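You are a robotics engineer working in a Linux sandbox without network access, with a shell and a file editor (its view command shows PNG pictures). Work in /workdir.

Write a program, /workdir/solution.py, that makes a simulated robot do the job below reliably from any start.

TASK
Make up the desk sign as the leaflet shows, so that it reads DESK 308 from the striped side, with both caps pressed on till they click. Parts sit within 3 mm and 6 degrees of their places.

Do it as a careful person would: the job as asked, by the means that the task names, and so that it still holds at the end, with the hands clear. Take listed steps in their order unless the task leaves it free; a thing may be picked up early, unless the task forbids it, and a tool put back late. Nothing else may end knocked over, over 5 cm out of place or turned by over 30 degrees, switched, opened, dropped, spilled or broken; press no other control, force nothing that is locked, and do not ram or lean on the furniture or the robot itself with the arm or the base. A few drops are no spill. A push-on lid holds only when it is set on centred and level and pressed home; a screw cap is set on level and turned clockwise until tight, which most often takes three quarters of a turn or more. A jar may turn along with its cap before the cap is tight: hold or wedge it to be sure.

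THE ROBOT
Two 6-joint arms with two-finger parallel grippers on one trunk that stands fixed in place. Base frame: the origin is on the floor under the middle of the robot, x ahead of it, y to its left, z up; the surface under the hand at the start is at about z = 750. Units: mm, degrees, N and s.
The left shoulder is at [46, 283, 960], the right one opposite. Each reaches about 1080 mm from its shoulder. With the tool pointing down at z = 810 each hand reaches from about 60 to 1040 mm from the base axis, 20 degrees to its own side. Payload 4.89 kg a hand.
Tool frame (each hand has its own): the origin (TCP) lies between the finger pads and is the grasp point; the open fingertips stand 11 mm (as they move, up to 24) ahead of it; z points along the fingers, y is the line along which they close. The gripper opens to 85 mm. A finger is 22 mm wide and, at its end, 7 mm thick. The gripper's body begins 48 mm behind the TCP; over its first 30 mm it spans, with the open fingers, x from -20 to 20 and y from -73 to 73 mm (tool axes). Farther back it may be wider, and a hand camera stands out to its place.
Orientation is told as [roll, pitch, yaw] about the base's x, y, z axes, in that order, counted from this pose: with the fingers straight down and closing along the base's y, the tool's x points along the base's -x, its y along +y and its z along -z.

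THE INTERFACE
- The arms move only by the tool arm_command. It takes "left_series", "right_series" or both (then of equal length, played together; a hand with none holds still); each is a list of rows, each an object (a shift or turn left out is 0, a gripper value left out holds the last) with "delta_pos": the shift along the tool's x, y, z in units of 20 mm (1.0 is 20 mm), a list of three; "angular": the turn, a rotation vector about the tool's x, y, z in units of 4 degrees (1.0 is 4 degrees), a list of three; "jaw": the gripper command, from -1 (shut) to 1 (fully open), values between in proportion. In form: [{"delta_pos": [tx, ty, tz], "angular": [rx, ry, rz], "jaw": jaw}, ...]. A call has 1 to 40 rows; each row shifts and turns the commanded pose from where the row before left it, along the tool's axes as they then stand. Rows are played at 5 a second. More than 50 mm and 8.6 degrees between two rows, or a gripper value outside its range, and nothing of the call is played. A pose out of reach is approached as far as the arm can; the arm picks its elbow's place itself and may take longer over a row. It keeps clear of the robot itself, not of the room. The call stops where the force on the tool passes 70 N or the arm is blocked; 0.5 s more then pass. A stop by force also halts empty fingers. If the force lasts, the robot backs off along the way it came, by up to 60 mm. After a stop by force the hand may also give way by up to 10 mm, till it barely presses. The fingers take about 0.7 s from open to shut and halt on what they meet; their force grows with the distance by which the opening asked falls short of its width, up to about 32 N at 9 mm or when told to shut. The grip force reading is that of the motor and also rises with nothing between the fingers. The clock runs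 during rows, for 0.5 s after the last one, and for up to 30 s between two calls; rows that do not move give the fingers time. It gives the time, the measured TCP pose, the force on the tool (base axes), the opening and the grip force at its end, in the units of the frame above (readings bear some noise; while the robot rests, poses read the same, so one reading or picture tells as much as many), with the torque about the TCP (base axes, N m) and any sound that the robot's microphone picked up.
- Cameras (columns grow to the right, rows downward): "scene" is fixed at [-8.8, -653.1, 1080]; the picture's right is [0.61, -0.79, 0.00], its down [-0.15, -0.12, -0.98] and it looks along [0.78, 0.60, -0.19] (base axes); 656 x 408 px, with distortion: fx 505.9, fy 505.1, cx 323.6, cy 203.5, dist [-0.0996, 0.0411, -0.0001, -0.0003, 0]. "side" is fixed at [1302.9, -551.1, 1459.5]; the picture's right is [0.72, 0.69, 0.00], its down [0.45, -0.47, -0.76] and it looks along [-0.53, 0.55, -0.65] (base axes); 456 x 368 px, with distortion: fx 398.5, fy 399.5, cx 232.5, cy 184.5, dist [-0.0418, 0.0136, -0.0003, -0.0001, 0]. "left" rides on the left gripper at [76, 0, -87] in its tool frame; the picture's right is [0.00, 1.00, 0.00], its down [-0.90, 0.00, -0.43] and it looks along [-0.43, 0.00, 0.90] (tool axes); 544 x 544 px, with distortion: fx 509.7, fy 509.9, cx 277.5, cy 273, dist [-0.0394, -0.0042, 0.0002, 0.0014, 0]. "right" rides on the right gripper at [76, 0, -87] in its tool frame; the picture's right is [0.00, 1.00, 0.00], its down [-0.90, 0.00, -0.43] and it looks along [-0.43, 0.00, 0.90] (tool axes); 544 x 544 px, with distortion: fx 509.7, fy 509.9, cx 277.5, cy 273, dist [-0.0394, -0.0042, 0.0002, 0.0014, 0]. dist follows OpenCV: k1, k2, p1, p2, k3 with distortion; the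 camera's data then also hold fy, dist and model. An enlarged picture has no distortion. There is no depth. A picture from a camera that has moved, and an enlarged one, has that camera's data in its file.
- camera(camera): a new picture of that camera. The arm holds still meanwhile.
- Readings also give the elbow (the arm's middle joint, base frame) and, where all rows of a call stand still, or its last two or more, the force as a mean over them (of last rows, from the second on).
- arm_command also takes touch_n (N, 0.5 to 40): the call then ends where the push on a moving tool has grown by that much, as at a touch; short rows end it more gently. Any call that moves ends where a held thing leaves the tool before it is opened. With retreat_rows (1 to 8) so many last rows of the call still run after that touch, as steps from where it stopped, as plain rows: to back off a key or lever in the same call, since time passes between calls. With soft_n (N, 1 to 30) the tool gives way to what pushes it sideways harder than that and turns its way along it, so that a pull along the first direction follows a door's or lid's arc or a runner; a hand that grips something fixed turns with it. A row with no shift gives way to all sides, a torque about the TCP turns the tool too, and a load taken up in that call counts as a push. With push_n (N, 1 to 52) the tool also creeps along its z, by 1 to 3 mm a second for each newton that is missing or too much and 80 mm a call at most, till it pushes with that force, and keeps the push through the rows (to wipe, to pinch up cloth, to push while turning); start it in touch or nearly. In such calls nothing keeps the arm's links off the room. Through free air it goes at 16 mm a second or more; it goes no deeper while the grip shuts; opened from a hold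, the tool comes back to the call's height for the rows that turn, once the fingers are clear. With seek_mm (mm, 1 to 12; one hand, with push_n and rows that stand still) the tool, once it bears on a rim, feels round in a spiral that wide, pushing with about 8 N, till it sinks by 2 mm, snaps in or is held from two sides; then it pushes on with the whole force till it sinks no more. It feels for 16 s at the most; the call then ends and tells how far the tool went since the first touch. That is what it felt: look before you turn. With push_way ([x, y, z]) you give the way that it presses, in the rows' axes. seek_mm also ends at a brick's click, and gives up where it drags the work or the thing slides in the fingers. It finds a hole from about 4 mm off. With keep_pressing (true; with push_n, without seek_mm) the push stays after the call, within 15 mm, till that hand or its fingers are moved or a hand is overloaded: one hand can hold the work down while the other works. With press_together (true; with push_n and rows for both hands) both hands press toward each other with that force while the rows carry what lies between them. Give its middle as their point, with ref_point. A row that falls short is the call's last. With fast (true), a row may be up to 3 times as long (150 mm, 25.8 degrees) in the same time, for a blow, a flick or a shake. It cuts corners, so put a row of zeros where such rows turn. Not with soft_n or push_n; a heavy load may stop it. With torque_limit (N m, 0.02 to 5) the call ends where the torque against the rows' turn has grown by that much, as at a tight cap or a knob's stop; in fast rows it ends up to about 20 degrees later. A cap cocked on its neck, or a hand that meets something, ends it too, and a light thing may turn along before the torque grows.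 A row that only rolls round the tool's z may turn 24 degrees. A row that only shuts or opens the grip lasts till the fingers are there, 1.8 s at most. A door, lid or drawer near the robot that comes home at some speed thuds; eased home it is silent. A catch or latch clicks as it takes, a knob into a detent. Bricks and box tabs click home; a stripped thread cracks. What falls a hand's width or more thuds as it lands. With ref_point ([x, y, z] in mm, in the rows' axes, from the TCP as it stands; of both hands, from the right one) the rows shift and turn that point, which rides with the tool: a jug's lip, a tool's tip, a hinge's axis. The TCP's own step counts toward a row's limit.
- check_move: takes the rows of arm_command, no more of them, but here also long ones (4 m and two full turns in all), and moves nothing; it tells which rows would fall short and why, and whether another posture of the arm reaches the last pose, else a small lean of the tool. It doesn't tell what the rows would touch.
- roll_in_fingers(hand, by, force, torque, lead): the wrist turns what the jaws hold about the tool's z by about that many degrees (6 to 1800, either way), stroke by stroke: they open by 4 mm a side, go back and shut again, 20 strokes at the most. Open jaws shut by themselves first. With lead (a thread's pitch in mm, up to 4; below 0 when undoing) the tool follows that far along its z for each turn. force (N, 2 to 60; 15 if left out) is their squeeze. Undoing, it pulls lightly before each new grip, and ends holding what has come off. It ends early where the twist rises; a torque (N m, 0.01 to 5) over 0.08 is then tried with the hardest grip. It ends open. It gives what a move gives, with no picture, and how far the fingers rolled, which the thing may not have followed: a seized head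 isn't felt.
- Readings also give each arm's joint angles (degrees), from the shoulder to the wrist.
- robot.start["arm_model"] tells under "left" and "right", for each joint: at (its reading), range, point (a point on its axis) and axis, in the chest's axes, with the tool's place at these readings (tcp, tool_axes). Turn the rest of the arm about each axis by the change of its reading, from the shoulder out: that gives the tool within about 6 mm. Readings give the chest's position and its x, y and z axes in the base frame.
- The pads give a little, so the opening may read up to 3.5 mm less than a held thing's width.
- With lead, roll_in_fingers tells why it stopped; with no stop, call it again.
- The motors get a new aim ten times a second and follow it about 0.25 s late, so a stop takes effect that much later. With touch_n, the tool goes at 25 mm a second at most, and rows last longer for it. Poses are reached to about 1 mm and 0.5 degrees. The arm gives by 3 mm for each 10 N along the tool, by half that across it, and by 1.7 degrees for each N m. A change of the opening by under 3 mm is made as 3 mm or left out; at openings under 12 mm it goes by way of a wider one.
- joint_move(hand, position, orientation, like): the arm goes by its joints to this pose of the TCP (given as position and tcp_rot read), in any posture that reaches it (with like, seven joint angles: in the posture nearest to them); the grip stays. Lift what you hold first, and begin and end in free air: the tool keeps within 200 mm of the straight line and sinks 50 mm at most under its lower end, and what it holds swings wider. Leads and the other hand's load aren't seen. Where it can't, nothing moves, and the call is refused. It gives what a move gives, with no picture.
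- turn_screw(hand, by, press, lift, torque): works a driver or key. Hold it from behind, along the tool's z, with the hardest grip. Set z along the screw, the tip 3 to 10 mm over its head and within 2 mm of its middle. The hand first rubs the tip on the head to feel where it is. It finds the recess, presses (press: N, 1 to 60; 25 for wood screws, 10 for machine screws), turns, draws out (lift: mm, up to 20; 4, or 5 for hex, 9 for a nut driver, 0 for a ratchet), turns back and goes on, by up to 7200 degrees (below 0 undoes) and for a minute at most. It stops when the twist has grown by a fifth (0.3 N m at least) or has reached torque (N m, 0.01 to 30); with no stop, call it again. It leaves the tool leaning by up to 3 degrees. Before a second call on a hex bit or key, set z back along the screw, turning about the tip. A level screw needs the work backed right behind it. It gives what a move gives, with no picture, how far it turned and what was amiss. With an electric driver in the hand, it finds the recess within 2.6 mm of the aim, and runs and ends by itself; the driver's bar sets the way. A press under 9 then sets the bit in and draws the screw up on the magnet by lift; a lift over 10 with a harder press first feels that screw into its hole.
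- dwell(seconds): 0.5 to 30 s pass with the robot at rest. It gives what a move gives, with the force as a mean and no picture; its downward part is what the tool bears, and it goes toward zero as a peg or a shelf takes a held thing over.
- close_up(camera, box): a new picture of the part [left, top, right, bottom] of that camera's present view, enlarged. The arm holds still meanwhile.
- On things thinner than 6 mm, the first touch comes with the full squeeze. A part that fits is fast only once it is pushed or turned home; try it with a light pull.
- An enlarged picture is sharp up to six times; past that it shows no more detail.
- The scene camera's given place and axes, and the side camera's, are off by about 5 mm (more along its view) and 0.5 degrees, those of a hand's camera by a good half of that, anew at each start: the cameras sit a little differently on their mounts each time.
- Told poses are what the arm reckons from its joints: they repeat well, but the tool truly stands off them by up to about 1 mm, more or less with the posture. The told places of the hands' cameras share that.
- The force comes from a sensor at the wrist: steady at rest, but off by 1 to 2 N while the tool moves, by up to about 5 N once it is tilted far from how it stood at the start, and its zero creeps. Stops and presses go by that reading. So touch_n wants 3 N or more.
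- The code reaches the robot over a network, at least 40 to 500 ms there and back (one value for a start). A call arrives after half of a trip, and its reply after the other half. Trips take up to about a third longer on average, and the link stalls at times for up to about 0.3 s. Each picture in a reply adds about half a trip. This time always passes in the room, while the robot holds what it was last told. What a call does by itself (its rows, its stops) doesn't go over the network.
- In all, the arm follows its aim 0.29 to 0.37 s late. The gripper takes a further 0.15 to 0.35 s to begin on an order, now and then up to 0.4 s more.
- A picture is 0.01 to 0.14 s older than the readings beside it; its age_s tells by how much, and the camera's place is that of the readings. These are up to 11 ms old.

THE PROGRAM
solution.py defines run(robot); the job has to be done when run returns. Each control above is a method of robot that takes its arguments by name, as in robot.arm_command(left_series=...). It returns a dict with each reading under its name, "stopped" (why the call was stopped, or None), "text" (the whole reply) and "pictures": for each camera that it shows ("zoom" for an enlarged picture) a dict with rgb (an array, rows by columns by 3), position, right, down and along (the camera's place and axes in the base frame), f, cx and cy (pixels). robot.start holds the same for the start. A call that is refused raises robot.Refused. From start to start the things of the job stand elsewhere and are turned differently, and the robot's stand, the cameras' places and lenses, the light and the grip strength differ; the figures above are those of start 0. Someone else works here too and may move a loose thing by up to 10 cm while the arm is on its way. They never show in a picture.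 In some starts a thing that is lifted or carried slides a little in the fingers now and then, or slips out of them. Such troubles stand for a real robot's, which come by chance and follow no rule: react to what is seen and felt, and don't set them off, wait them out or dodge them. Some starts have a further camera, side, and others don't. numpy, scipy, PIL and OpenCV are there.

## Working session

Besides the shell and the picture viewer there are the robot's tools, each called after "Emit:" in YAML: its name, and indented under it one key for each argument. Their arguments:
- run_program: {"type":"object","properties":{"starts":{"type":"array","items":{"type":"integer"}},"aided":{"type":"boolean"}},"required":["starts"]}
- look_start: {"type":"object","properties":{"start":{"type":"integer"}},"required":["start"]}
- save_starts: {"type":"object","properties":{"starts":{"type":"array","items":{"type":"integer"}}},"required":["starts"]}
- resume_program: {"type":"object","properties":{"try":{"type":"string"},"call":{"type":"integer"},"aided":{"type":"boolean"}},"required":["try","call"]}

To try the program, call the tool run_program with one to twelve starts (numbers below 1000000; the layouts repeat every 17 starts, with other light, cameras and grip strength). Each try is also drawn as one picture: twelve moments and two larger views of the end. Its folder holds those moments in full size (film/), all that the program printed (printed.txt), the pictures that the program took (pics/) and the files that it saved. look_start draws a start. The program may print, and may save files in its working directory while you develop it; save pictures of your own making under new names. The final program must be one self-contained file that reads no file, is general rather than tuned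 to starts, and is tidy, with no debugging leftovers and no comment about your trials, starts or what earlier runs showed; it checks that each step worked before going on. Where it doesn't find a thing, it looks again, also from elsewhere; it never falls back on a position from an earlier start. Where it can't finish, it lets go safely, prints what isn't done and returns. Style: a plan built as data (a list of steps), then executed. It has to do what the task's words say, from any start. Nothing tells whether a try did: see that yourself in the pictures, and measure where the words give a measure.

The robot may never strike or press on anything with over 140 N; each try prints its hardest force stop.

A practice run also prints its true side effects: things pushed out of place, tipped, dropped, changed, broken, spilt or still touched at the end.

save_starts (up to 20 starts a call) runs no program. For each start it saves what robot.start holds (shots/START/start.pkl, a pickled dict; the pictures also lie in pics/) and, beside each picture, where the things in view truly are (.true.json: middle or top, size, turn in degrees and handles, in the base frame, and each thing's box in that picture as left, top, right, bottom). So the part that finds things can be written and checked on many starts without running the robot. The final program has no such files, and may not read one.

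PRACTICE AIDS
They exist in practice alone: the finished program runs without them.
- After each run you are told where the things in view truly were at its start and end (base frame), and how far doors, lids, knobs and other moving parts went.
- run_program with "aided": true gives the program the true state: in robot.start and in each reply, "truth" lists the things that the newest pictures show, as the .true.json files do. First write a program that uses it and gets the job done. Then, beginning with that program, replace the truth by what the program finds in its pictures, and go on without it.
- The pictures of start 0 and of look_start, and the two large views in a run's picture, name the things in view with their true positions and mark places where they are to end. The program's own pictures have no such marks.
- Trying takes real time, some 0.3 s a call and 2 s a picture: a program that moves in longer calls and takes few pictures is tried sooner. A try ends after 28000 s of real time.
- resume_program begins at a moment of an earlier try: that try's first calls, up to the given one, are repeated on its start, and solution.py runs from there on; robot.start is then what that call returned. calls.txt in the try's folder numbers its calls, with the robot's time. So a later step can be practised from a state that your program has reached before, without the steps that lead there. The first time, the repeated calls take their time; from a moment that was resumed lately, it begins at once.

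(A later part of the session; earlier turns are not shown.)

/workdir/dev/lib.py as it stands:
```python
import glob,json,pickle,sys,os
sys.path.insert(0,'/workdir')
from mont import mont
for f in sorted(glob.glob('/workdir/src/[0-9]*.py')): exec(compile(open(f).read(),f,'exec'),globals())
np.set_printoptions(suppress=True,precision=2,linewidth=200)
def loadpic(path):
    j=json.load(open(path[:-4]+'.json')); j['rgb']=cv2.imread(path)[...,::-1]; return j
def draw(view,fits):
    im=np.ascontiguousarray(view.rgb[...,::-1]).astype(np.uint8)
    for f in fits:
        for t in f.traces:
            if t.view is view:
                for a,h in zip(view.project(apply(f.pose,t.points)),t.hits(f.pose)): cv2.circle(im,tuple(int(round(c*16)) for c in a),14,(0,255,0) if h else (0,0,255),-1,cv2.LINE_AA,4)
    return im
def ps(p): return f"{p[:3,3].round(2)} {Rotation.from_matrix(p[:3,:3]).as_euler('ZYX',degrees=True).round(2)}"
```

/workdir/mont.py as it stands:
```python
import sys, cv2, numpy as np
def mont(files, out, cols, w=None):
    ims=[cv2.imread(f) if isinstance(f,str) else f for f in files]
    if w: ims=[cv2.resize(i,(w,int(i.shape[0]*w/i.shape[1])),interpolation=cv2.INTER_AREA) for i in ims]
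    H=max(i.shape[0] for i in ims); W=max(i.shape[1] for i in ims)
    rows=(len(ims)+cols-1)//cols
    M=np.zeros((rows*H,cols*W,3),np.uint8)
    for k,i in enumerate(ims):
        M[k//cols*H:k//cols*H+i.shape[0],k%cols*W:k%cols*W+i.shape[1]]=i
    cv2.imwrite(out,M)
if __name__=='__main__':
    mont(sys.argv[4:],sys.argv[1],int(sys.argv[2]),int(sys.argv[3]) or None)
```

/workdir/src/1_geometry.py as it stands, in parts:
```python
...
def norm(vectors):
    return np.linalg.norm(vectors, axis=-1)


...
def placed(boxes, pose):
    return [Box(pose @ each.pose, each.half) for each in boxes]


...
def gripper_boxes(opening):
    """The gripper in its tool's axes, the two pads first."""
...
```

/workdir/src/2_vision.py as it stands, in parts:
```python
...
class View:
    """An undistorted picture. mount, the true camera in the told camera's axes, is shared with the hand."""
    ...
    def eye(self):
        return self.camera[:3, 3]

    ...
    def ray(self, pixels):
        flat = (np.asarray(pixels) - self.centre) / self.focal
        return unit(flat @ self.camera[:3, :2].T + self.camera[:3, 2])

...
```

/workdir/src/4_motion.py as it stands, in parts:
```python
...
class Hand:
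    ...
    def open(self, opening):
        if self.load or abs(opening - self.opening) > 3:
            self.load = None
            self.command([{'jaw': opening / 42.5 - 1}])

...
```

Emit:
run_program:
  starts: [0,10,11,12,13,14,15,16]
  aided: true

```text
start 0: the program ran to its end; ended at 32 s after 19 calls; force stops 0; side effects: none; picture: runs/015_start0/film.png
truly, at the start (base frame, mm): sign stand middle [661.0, 10.0, 795.0], turned -131.0 degrees; word tile middle [944.0, -288.0, 784.0], turned -101.0 degrees; number three tile middle [929.0, -361.0, 784.0], turned -101.0 degrees; number zero tile middle [834.0, 150.0, 784.0], turned -106.0 degrees; number eight tile middle [865.0, 256.0, 784.0], turned -106.0 degrees; top rail middle [705.0, -308.0, 757.0], turned 66.0 degrees; post cap middle [847.0, 0.0, 758.0], turned -76.0 degrees; post cap middle [820.0, -116.0, 758.0], turned -11.0 degrees; number five tile middle [850.0, 203.0, 784.0], turned -106.0 degrees; slotted block middle [850.0, 203.0, 759.0], turned -106.0 degrees
truly, at the end (base frame, mm): sign stand middle [661.0, 10.0, 795.0], turned -131.0 degrees; word tile middle [944.0, -288.0, 784.0], turned -101.0 degrees; number three tile middle [929.0, -361.0, 784.0], turned -101.0 degrees; number zero tile middle [834.0, 150.0, 784.0], turned -106.0 degrees; number eight tile middle [865.0, 256.0, 784.0], turned -106.0 degrees; top rail middle [705.0, -308.0, 757.0], turned 66.0 degrees; post cap middle [847.0, 0.0, 758.0], turned -76.0 degrees; post cap middle [820.0, -116.0, 758.0], turned -11.0 degrees

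start 10: the program ran to its end; ended at 32 s after 19 calls; force stops 0; side effects: none; picture: runs/015_start10/film.png
truly, at the start (base frame, mm): sign stand middle [709.0, 87.0, 795.0], turned 95.0 degrees; word tile middle [939.0, -255.0, 784.0], turned -51.0 degrees; number three tile middle [986.0, -313.0, 784.0], turned -51.0 degrees; number zero tile middle [915.0, 278.0, 784.0], turned -113.0 degrees; number eight tile middle [958.0, 379.0, 784.0], turned -113.0 degrees; top rail middle [795.0, 278.0, 757.0], turned -86.0 degrees; post cap middle [827.0, -105.0, 758.0], turned 162.0 degrees; post cap middle [726.0, -145.0, 758.0], turned -53.0 degrees; number six tile middle [892.0, -196.0, 784.0], turned -51.0 degrees; slotted block middle [939.0, -255.0, 759.0], turned -51.0 degrees; number five tile middle [936.0, 328.0, 784.0], turned -113.0 degrees; slotted block middle [936.0, 328.0, 759.0], turned -113.0 degrees
truly, at the end (base frame, mm): sign stand middle [709.0, 87.0, 795.0], turned 95.0 degrees; word tile middle [939.0, -255.0, 784.0], turned -51.0 degrees; number three tile middle [986.0, -313.0, 784.0], turned -51.0 degrees; number zero tile middle [915.0, 278.0, 784.0], turned -113.0 degrees; number eight tile middle [958.0, 379.0, 784.0], turned -113.0 degrees; top rail middle [795.0, 278.0, 757.0], turned -86.0 degrees; post cap middle [827.0, -105.0, 758.0], turned 162.0 degrees; post cap middle [726.0, -145.0, 758.0], turned -53.0 degrees

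start 11: the program ran to its end; ended at 35 s after 19 calls; force stops 0; side effects: none; picture: runs/015_start11/film.png
truly, at the start (base frame, mm): sign stand middle [696.0, 112.0, 795.0], turned -106.0 degrees; word tile middle [862.0, -269.0, 784.0], turned -57.0 degrees; number three tile middle [903.0, -332.0, 784.0], turned -57.0 degrees; number zero tile middle [835.0, 157.0, 784.0], turned -103.0 degrees; number eight tile middle [859.0, 264.0, 784.0], turned -103.0 degrees; top rail middle [654.0, -179.0, 757.0], turned 136.0 degrees; post cap middle [750.0, -340.0, 758.0], turned 137.0 degrees; post cap middle [792.0, -424.0, 758.0], turned 97.0 degrees; number five tile middle [847.0, 211.0, 784.0], turned -103.0 degrees; slotted block middle [847.0, 211.0, 759.0], turned -103.0 degrees; number six tile middle [821.0, -206.0, 784.0], turned -57.0 degrees
truly, at the end (base frame, mm): sign stand middle [696.0, 112.0, 795.0], turned -106.0 degrees; word tile middle [862.0, -269.0, 784.0], turned -57.0 degrees; number three tile middle [903.0, -332.0, 784.0], turned -57.0 degrees; number zero tile middle [835.0, 157.0, 784.0], turned -103.0 degrees; number eight tile middle [859.0, 264.0, 784.0], turned -103.0 degrees; top rail middle [654.0, -179.0, 757.0], turned 136.0 degrees; post cap middle [750.0, -340.0, 758.0], turned 137.0 degrees; post cap middle [792.0, -424.0, 758.0], turned 97.0 degrees

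start 12: the program ran to its end; ended at 40 s after 19 calls; force stops 0; side effects: none; picture: runs/015_start12/film.png
truly, at the start (base frame, mm): sign stand middle [837.0, 37.0, 795.0], turned -179.0 degrees; word tile middle [827.0, -223.0, 784.0], turned -109.0 degrees; number three tile middle [803.0, -294.0, 784.0], turned -109.0 degrees; number zero tile middle [814.0, 309.0, 784.0], turned -114.0 degrees; number eight tile middle [858.0, 410.0, 784.0], turned -114.0 degrees; top rail middle [667.0, 88.0, 757.0], turned 92.0 degrees; post cap middle [1019.0, -133.0, 758.0], turned 84.0 degrees; post cap middle [729.0, -146.0, 758.0], turned -52.0 degrees
truly, at the end (base frame, mm): sign stand middle [837.0, 37.0, 795.0], turned -179.0 degrees; word tile middle [827.0, -223.0, 784.0], turned -109.0 degrees; number three tile middle [803.0, -294.0, 784.0], turned -109.0 degrees; number zero tile middle [814.0, 309.0, 784.0], turned -114.0 degrees; number eight tile middle [858.0, 410.0, 784.0], turned -114.0 degrees; top rail middle [667.0, 88.0, 757.0], turned 92.0 degrees; post cap middle [1019.0, -133.0, 758.0], turned 84.0 degrees; post cap middle [729.0, -146.0, 758.0], turned -52.0 degrees

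start 13: the program ran to its end; ended at 29 s after 19 calls; force stops 0; side effects: none; picture: runs/015_start13/film.png
truly, at the start (base frame, mm): sign stand middle [890.0, -44.0, 795.0], turned 92.0 degrees; word tile middle [874.0, -366.0, 784.0], turned -94.0 degrees; number three tile middle [869.0, -441.0, 784.0], turned -94.0 degrees; number zero tile middle [835.0, 139.0, 784.0], turned -92.0 degrees; number eight tile middle [839.0, 249.0, 784.0], turned -92.0 degrees; top rail middle [683.0, -3.0, 757.0], turned -93.0 degrees; post cap middle [783.0, -117.0, 758.0], turned 51.0 degrees; post cap middle [774.0, 28.0, 758.0], turned -90.0 degrees; number five tile middle [837.0, 194.0, 784.0], turned -92.0 degrees; slotted block middle [837.0, 194.0, 759.0], turned -92.0 degrees; number six tile middle [879.0, -292.0, 784.0], turned -94.0 degrees; slotted block middle [874.0, -366.0, 759.0], turned -94.0 degrees
truly, at the end (base frame, mm): sign stand middle [890.0, -44.0, 795.0], turned 92.0 degrees; word tile middle [874.0, -366.0, 784.0], turned -94.0 degrees; number three tile middle [869.0, -441.0, 784.0], turned -94.0 degrees; number zero tile middle [835.0, 139.0, 784.0], turned -92.0 degrees; number eight tile middle [839.0, 249.0, 784.0], turned -92.0 degrees; top rail middle [683.0, -3.0, 757.0], turned -93.0 degrees; post cap middle [783.0, -117.0, 758.0], turned 51.0 degrees; post cap middle [774.0, 28.0, 758.0], turned -90.0 degrees

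start 14: the program ran to its end; ended at 31 s after 19 calls; force stops 0; side effects: none; picture: runs/015_start14/film.png
truly, at the start (base frame, mm): sign stand middle [852.0, 33.0, 795.0], turned 53.0 degrees; word tile middle [908.0, -292.0, 784.0], turned -94.0 degrees; number three tile middle [902.0, -367.0, 784.0], turned -94.0 degrees; number zero tile middle [809.0, 222.0, 784.0], turned -121.0 degrees; number eight tile middle [866.0, 316.0, 784.0], turned -121.0 degrees; top rail middle [638.0, 47.0, 757.0], turned 61.0 degrees; post cap middle [780.0, -132.0, 758.0], turned -90.0 degrees; post cap middle [936.0, -154.0, 758.0], turned 97.0 degrees; number five tile middle [838.0, 269.0, 784.0], turned -121.0 degrees; slotted block middle [838.0, 269.0, 759.0], turned -121.0 degrees; number six tile middle [914.0, -218.0, 784.0], turned -94.0 degrees; slotted block middle [908.0, -292.0, 759.0], turned -94.0 degrees
truly, at the end (base frame, mm): sign stand middle [852.0, 33.0, 795.0], turned 53.0 degrees; word tile middle [908.0, -292.0, 784.0], turned -94.0 degrees; number three tile middle [902.0, -367.0, 784.0], turned -94.0 degrees; number zero tile middle [809.0, 222.0, 784.0], turned -121.0 degrees; number eight tile middle [866.0, 316.0, 784.0], turned -121.0 degrees; top rail middle [638.0, 47.0, 757.0], turned 61.0 degrees; post cap middle [780.0, -132.0, 758.0], turned -90.0 degrees; post cap middle [936.0, -154.0, 758.0], turned 97.0 degrees

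start 15: the program ran to its end; ended at 31 s after 19 calls; force stops 0; side effects: none; picture: runs/015_start15/film.png
truly, at the start (base frame, mm): sign stand middle [869.0, -198.0, 795.0], turned -173.0 degrees; word tile middle [659.0, -345.0, 784.0], turned -93.0 degrees; number three tile middle [655.0, -420.0, 784.0], turned -93.0 degrees; number zero tile middle [876.0, 21.0, 784.0], turned -52.0 degrees; number eight tile middle [809.0, 109.0, 784.0], turned -52.0 degrees; top rail middle [632.0, -21.0, 757.0], turned 67.0 degrees; post cap middle [792.0, -52.0, 758.0], turned 134.0 degrees; post cap middle [767.0, -341.0, 758.0], turned -131.0 degrees; slotted block middle [659.0, -345.0, 759.0], turned -93.0 degrees; number six tile middle [663.0, -270.0, 784.0], turned -93.0 degrees; number five tile middle [843.0, 65.0, 784.0], turned -52.0 degrees; slotted block middle [843.0, 65.0, 759.0], turned -52.0 degrees
truly, at the end (base frame, mm): sign stand middle [869.0, -198.0, 795.0], turned -173.0 degrees; word tile middle [659.0, -345.0, 784.0], turned -93.0 degrees; number three tile middle [655.0, -420.0, 784.0], turned -93.0 degrees; number zero tile middle [876.0, 21.0, 784.0], turned -52.0 degrees; number eight tile middle [809.0, 109.0, 784.0], turned -52.0 degrees; top rail middle [632.0, -21.0, 757.0], turned 67.0 degrees; post cap middle [792.0, -52.0, 758.0], turned 134.0 degrees; post cap middle [767.0, -341.0, 758.0], turned -131.0 degrees; slotted block middle [659.0, -345.0, 759.0], turned -93.0 degrees; number six tile middle [663.0, -270.0, 784.0], turned -93.0 degrees

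start 16: the program ran to its end; ended at 30 s after 19 calls; force stops 0; side effects: none; picture: runs/015_start16/film.png
truly, at the start (base frame, mm): sign stand middle [676.0, 7.0, 795.0], turned 64.0 degrees; word tile middle [793.0, -310.0, 784.0], turned -55.0 degrees; number three tile middle [836.0, -371.0, 784.0], turned -55.0 degrees; number zero tile middle [878.0, 162.0, 784.0], turned -61.0 degrees; number eight tile middle [825.0, 258.0, 784.0], turned -61.0 degrees; top rail middle [955.0, 196.0, 757.0], turned 98.0 degrees; post cap middle [913.0, -224.0, 758.0], turned 89.0 degrees; post cap middle [864.0, -81.0, 758.0], turned 179.0 degrees; number five tile middle [852.0, 210.0, 784.0], turned -61.0 degrees; slotted block middle [852.0, 210.0, 759.0], turned -61.0 degrees; number six tile middle [750.0, -248.0, 784.0], turned -55.0 degrees; slotted block middle [793.0, -310.0, 759.0], turned -55.0 degrees
truly, at the end (base frame, mm): sign stand middle [676.0, 7.0, 795.0], turned 64.0 degrees; word tile middle [793.0, -310.0, 784.0], turned -55.0 degrees; number three tile middle [836.0, -371.0, 784.0], turned -55.0 degrees; number zero tile middle [878.0, 162.0, 784.0], turned -61.0 degrees; number eight tile middle [825.0, 258.0, 784.0], turned -61.0 degrees; top rail middle [955.0, 196.0, 757.0], turned 98.0 degrees; post cap middle [913.0, -224.0, 758.0], turned 89.0 degrees; post cap middle [864.0, -81.0, 758.0], turned 179.0 degrees
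```

```bash
cd /workdir; ls runs; cat runs/014_start2/log.txt; python3 mont.py pics/m1.png 4 480 runs/014_start2/pics/*zoom.png runs/014_start6/pics/*zoom.png; python3 -c "
import pickle
d=pickle.load(open('runs/014_start2/survey.pkl','rb'))
for v in d['views']: print(v['pic']['rgb'].shape, v['pic']['f'], v['truth'] if v['truth'] is None else [t['name'] for t in v['truth']])
print(d['truth'][0])
"
```

```text
002_start0
003_start0
004_start0
005_start0
006_start0
007_start0
008_start0
009_start0
010_start0
011_start0
012_start17
013_start0
014_start1
014_start2
014_start3
014_start4
014_start5
014_start6
014_start7
014_start8
014_start9
015_start0
015_start10
015_start11
015_start12
015_start13
015_start14
015_start15
015_start16
left 770 130 1100 [ 770.4  130.3 1100. ] 2.088578462600708
left 770 410 1100 [ 770.44602302  409.77917775 1099.59669636] 2.6569936275482178
left 520 410 1180 [ 520.74379308  410.20628413 1179.23109235] 2.389460563659668
left 520 130 1180 [ 520.20428087  129.45343618 1179.62905551] 2.6912829875946045
right 770 130 1100 [ 769.4 -130.2 1100.2] 3.1903879642486572
right 770 410 1100 [ 769.53005641 -410.75235409 1100.12365616] 2.2463619709014893
right 520 410 1180 [ 520.31696011 -411.08891053 1180.42488412] 2.200316905975342
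right 520 130 1180 [ 520.08037455 -130.35886038 1180.51233564] 2.0148301124572754
(544, 544, 3) 495.9 ['sign stand', 'word tile', 'number three tile', 'number zero tile', 'number eight tile', 'top rail', 'post cap', 'post cap', 'number five tile', 'slotted block']
(544, 544, 3) 495.9 ['sign stand', 'word tile', 'number three tile', 'number zero tile', 'number eight tile', 'top rail', 'post cap', 'post cap', 'number five tile', 'slotted block']
(544, 544, 3) 495.9 ['sign stand', 'word tile', 'number three tile', 'number zero tile', 'number eight tile', 'top rail', 'post cap', 'post cap']
(544, 544, 3) 495.9 ['sign stand', 'word tile', 'number three tile', 'number zero tile', 'number eight tile', 'top rail', 'post cap', 'post cap']
(544, 544, 3) 495.9 ['sign stand', 'word tile', 'number three tile', 'number zero tile', 'number eight tile', 'top rail', 'post cap', 'post cap', 'number six tile', 'slotted block']
(544, 544, 3) 495.9 ['sign stand', 'word tile', 'number three tile', 'number zero tile', 'number eight tile', 'top rail', 'post cap', 'post cap', 'number six tile', 'slotted block']
(544, 544, 3) 495.9 ['sign stand', 'word tile', 'number three tile', 'number zero tile', 'number eight tile', 'top rail', 'post cap', 'post cap']
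(544, 544, 3) 495.9 ['sign stand', 'word tile', 'number three tile', 'number zero tile', 'number eight tile', 'top rail', 'post cap', 'post cap']
{'name': 'sign stand', 'centre': [780.0, -68.0, 795.0], 'size': [256.0, 72.0, 90.0], 'yaw': 46.0, 'tilt': 0, 'foot_top_z': [750.0, 840.0]}
```

View /workdir/pics/m1.png

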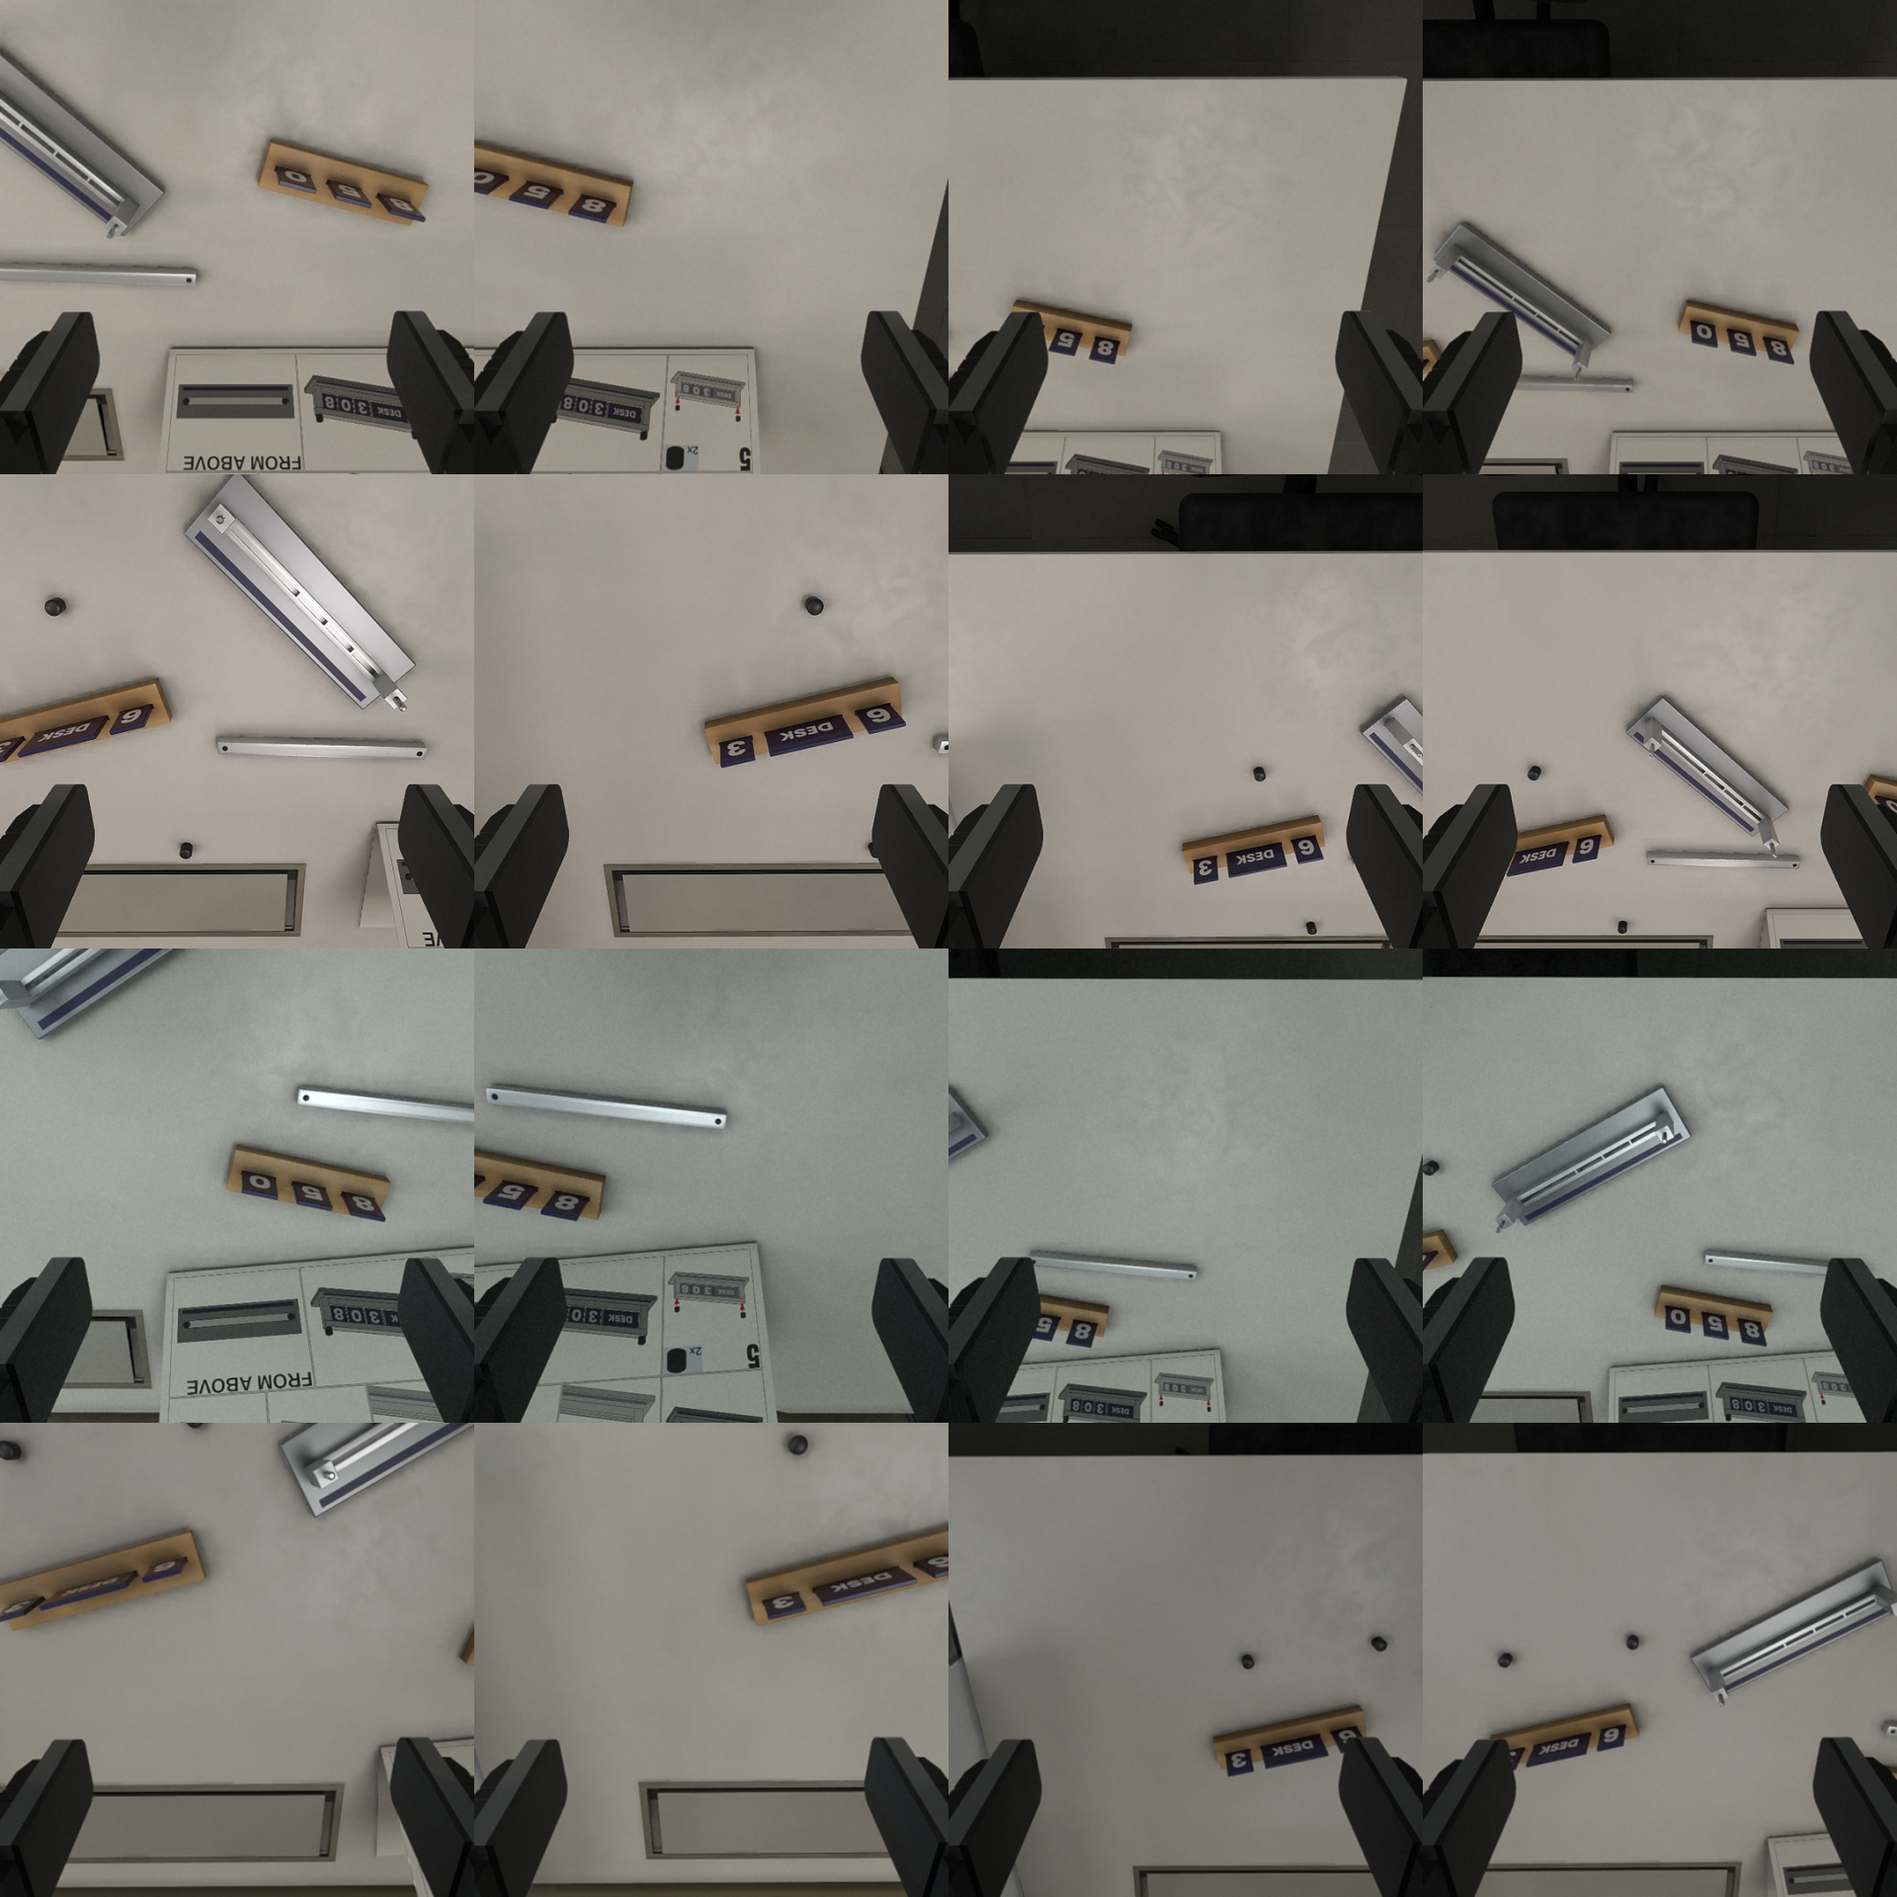

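```bash
cd /workdir && cat >> dev/lib.py <<'EOF'
def load_survey(s):
    d=pickle.load(open(sorted(glob.glob(f'/workdir/runs/*_start{s}/survey.pkl'))[-1],'rb'))
    M={'left':np.eye(4),'right':np.eye(4)}; T={}
    vs=[]
    for v in d['views']:
        w=View(v['pic'],M[v['side']],placed(gripper_boxes(v['opening']),v['pose'])); w.side=v['side']; vs.append(w)
        for t in (v['truth'] or [])+d['truth']: T[(t['name'],tuple(t['centre']))]=t
    return vs,M,list(T.values())
EOF
cat > dev/t3.py <<'EOF'
from lib import *
import time
ims=[]
for s in range(17):
    vs,M,T=load_survey(s)
    print(s,[np.percentile(v.rgb[...,0],70).round() for v in vs],end=' ')
    t=time.time()
    sift=cv2.SIFT_create(contrastThreshold=0.02)
    F=[sift.detectAndCompute(v.rgb.mean(axis=2).astype(np.uint8),None) for v in vs]
    P=[]
    for (a,(ka,da)),(b,(kb,db)) in itertools.combinations(zip(vs,F),2):
        ms=[m for m,n in cv2.BFMatcher().knnMatch(da,db,k=2) if m.distance<0.75*n.distance]
        for m in ms:
            ra,rb=a.ray(ka[m.queryIdx].pt),b.ray(kb[m.trainIdx].pt)
            l=np.linalg.lstsq(np.c_[ra,-rb],b.eye-a.eye,rcond=None)[0]
            pa,pb=a.eye+l[0]*ra,b.eye+l[1]*rb
            if norm(pa-pb)<10 and 150<l.min() and l.max()<1200: P.append((pa+pb)/2)
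    P=np.array(P); Q=P[(P[:,2]>820)&(P[:,0]>950)]
    print(len(P),len(Q),Q.min(0) if len(Q) else '',Q.max(0) if len(Q) else '',round(time.time()-t,1),[ (t['centre'],t['size'],t['yaw']) for t in T if 'leaf' in t['name']])
    for i in (0,7):
        v=vs[i]; r=v.rgb[...,0]/np.percentile(v.rgb[...,0],70)
        im=v.rgb[...,::-1].astype(np.uint8).copy(); im[r<0.5]=(0,200,255); im[r<0.4]=(0,0,255)
        if s<10: ims.append(im)
mont(ims,'/workdir/pics/m1.png',5,380)
EOF
cd dev && python3 t3.py
```

```text
0 [np.float32(168.0), np.float32(160.0), np.float32(155.0), np.float32(158.0), np.float32(174.0), np.float32(160.0), np.float32(157.0), np.float32(166.0)] 394 131 [950.51 137.6  820.  ] [1064.7   446.16  906.4 ] 0.6 [([1078.0, 239.0, 883.0], [420.0, 193.0, 265.0], -93.0)]
1 [np.float32(138.0), np.float32(140.0), np.float32(139.0), np.float32(139.0), np.float32(165.0), np.float32(154.0), np.float32(160.0), np.float32(165.0)] 327 52 [ 958.38 -357.7   820.57] [1082.27  323.86  912.82] 0.5 [([1057.0, 138.0, 883.0], [420.0, 193.0, 265.0], -87.0)]
2 [np.float32(166.0), np.float32(162.0), np.float32(160.0), np.float32(157.0), np.float32(172.0), np.float32(163.0), np.float32(166.0), np.float32(169.0)] 203 15 [1012.27   40.32  820.51] [1122.28  452.48  871.13] 0.5 []
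3 [np.float32(147.0), np.float32(144.0), np.float32(136.0), np.float32(146.0), np.float32(142.0), np.float32(139.0), np.float32(147.0), np.float32(148.0)] 285 86 [ 961.39 -269.88  820.38] [1059.9   385.38  934.01] 0.4 [([1038.0, 192.0, 883.0], [420.0, 193.0, 265.0], -89.0)]
4 [np.float32(168.0), np.float32(156.0), np.float32(161.0), np.float32(162.0), np.float32(149.0), np.float32(141.0), np.float32(147.0), np.float32(146.0)] 311 26 [1002.61   99.29  820.06] [1089.3   408.29  894.58] 0.5 [([1099.0, 288.0, 883.0], [420.0, 193.0, 265.0], -92.0)]
5 [np.float32(145.0), np.float32(141.0), np.float32(131.0), np.float32(150.0), np.float32(134.0), np.float32(130.0), np.float32(146.0), np.float32(145.0)] 202 43 [966.36 179.6  820.41] [1141.44  423.33  916.97] 0.4 [([1086.0, 356.0, 883.0], [420.0, 193.0, 265.0], -98.0)]
6 [np.float32(154.0), np.float32(137.0), np.float32(144.0), np.float32(146.0), np.float32(143.0), np.float32(146.0), np.float32(125.0), np.float32(140.0)] 329 87 [ 964.56 -272.04  820.02] [1096.21  436.56  887.05] 0.5 [([1089.0, 258.0, 883.0], [420.0, 193.0, 265.0], -84.0)]
7 [np.float32(142.0), np.float32(125.0), np.float32(132.0), np.float32(135.0), np.float32(163.0), np.float32(154.0), np.float32(173.0), np.float32(153.0)] 220 15 [956.47 -63.72 822.61] [1140.71  352.17  980.41] 0.4 [([1106.0, 309.0, 883.0], [420.0, 193.0, 265.0], -83.0)]
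8 [np.float32(148.0), np.float32(150.0), np.float32(150.0), np.float32(148.0), np.float32(129.0), np.float32(119.0), np.float32(134.0), np.float32(121.0)] 358 85 [968.    52.84 820.08] [1091.82  420.51  898.64] 0.5 [([1096.0, 246.0, 883.0], [420.0, 193.0, 265.0], -82.0)]
9 [np.float32(194.0), np.float32(186.0), np.float32(182.0), np.float32(189.0), np.float32(170.0), np.float32(177.0), np.float32(164.0), np.float32(178.0)] 327 131 [ 951.67 -266.57  820.04] [1136.74  554.97  966.53] 0.5 [([1078.0, 363.0, 883.0], [420.0, 193.0, 265.0], -104.0)]
10 [np.float32(162.0), np.float32(174.0), np.float32(165.0), np.float32(166.0), np.float32(147.0), np.float32(138.0), np.float32(141.0), np.float32(160.0)] 256 32 [1006.62 -257.06  820.55] [1123.35  394.57  878.61] 0.4 []
11 [np.float32(164.0), np.float32(168.0), np.float32(144.0), np.float32(146.0), np.float32(152.0), np.float32(135.0), np.float32(146.0), np.float32(140.0)] 316 77 [961.93 221.41 820.05] [1087.58  547.9   927.2 ] 0.4 [([1077.0, 365.0, 883.0], [420.0, 193.0, 265.0], -74.0)]
12 [np.float32(181.0), np.float32(171.0), np.float32(168.0), np.float32(165.0), np.float32(216.0), np.float32(202.0), np.float32(196.0), np.float32(208.0)] 304 69 [952.49  37.24 820.08] [1166.73  512.4   872.04] 0.4 [([1096.0, 345.0, 883.0], [420.0, 193.0, 265.0], -77.0)]
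13 [np.float32(121.0), np.float32(125.0), np.float32(117.0), np.float32(123.0), np.float32(142.0), np.float32(135.0), np.float32(138.0), np.float32(134.0)] 369 89 [971.1  214.43 820.61] [1067.79  465.54  907.96] 0.5 [([1078.0, 274.0, 883.0], [420.0, 193.0, 265.0], -91.0)]
14 [np.float32(141.0), np.float32(134.0), np.float32(134.0), np.float32(131.0), np.float32(155.0), np.float32(155.0), np.float32(136.0), np.float32(147.0)] 254 15 [ 987.84 -263.95  821.3 ] [1137.49  428.84  879.53] 0.4 [([1105.0, 252.0, 883.0], [420.0, 193.0, 265.0], -82.0)]
15 [np.float32(150.0), np.float32(158.0), np.float32(158.0), np.float32(161.0), np.float32(156.0), np.float32(153.0), np.float32(145.0), np.float32(162.0)] 386 128 [954.22  58.48 820.01] [1033.3   444.8   934.24] 0.5 [([1032.0, 248.0, 883.0], [420.0, 193.0, 265.0], -90.0)]
16 [np.float32(182.0), np.float32(163.0), np.float32(167.0), np.float32(166.0), np.float32(155.0), np.float32(156.0), np.float32(169.0), np.float32(154.0)] 232 34 [974.91 137.05 820.22] [1122.22  316.94  876.25] 0.4 []
```

View /workdir/pics/m1.png

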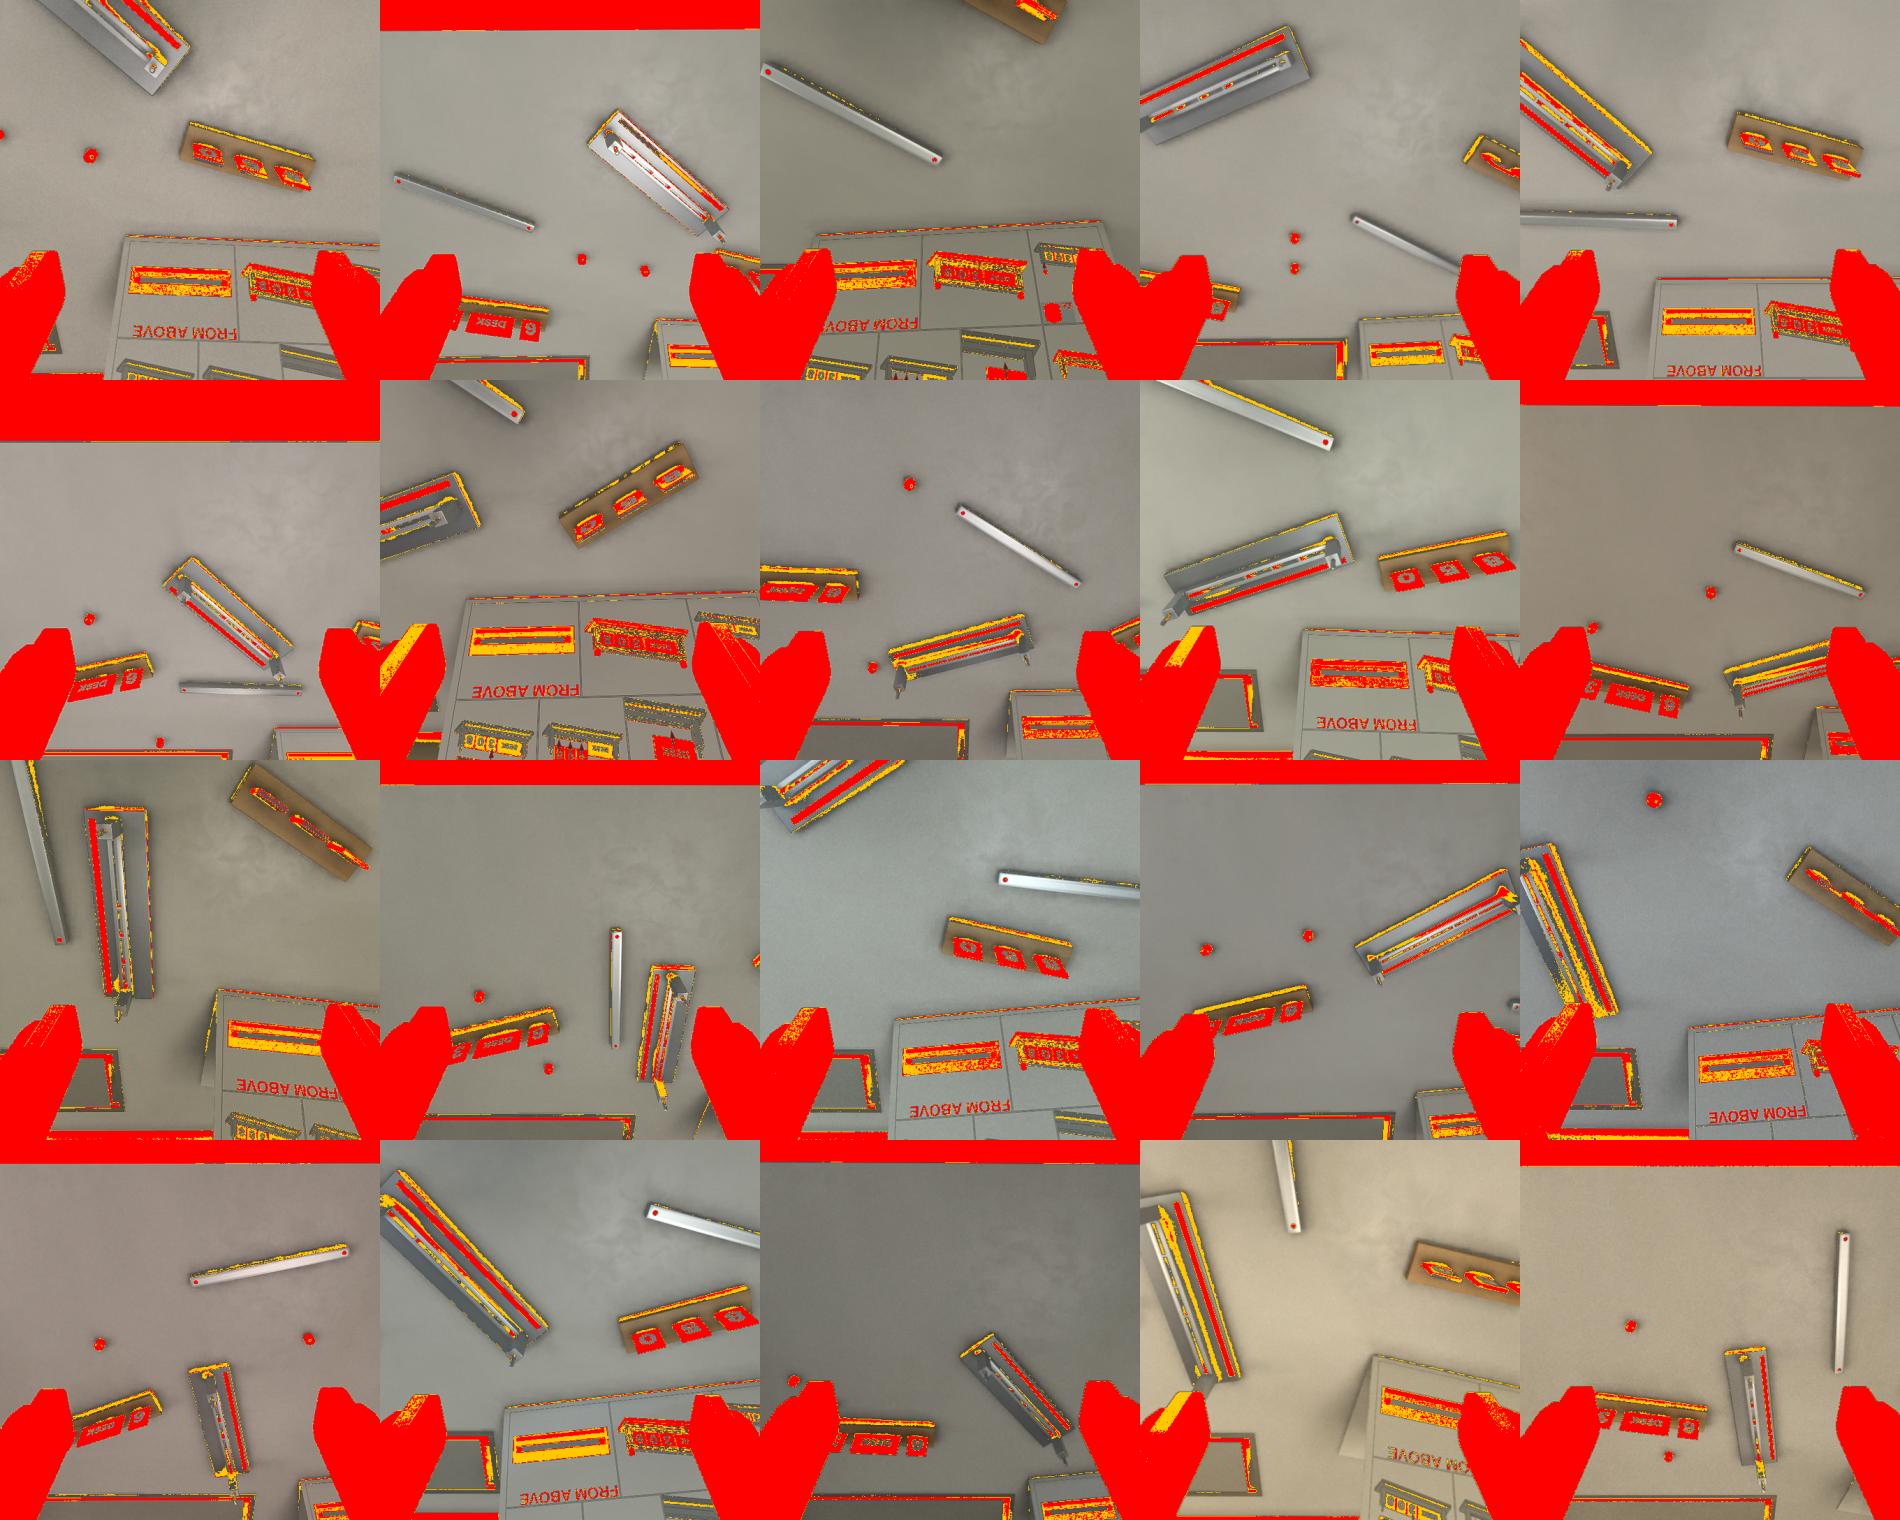

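```bash
cd /workdir && python3 mont.py pics/m1.png 4 400 shots/{1,2,3,4,5,7,8,10,13,14,15,16}/pics/000_side.png
```

```text
(no output)
```

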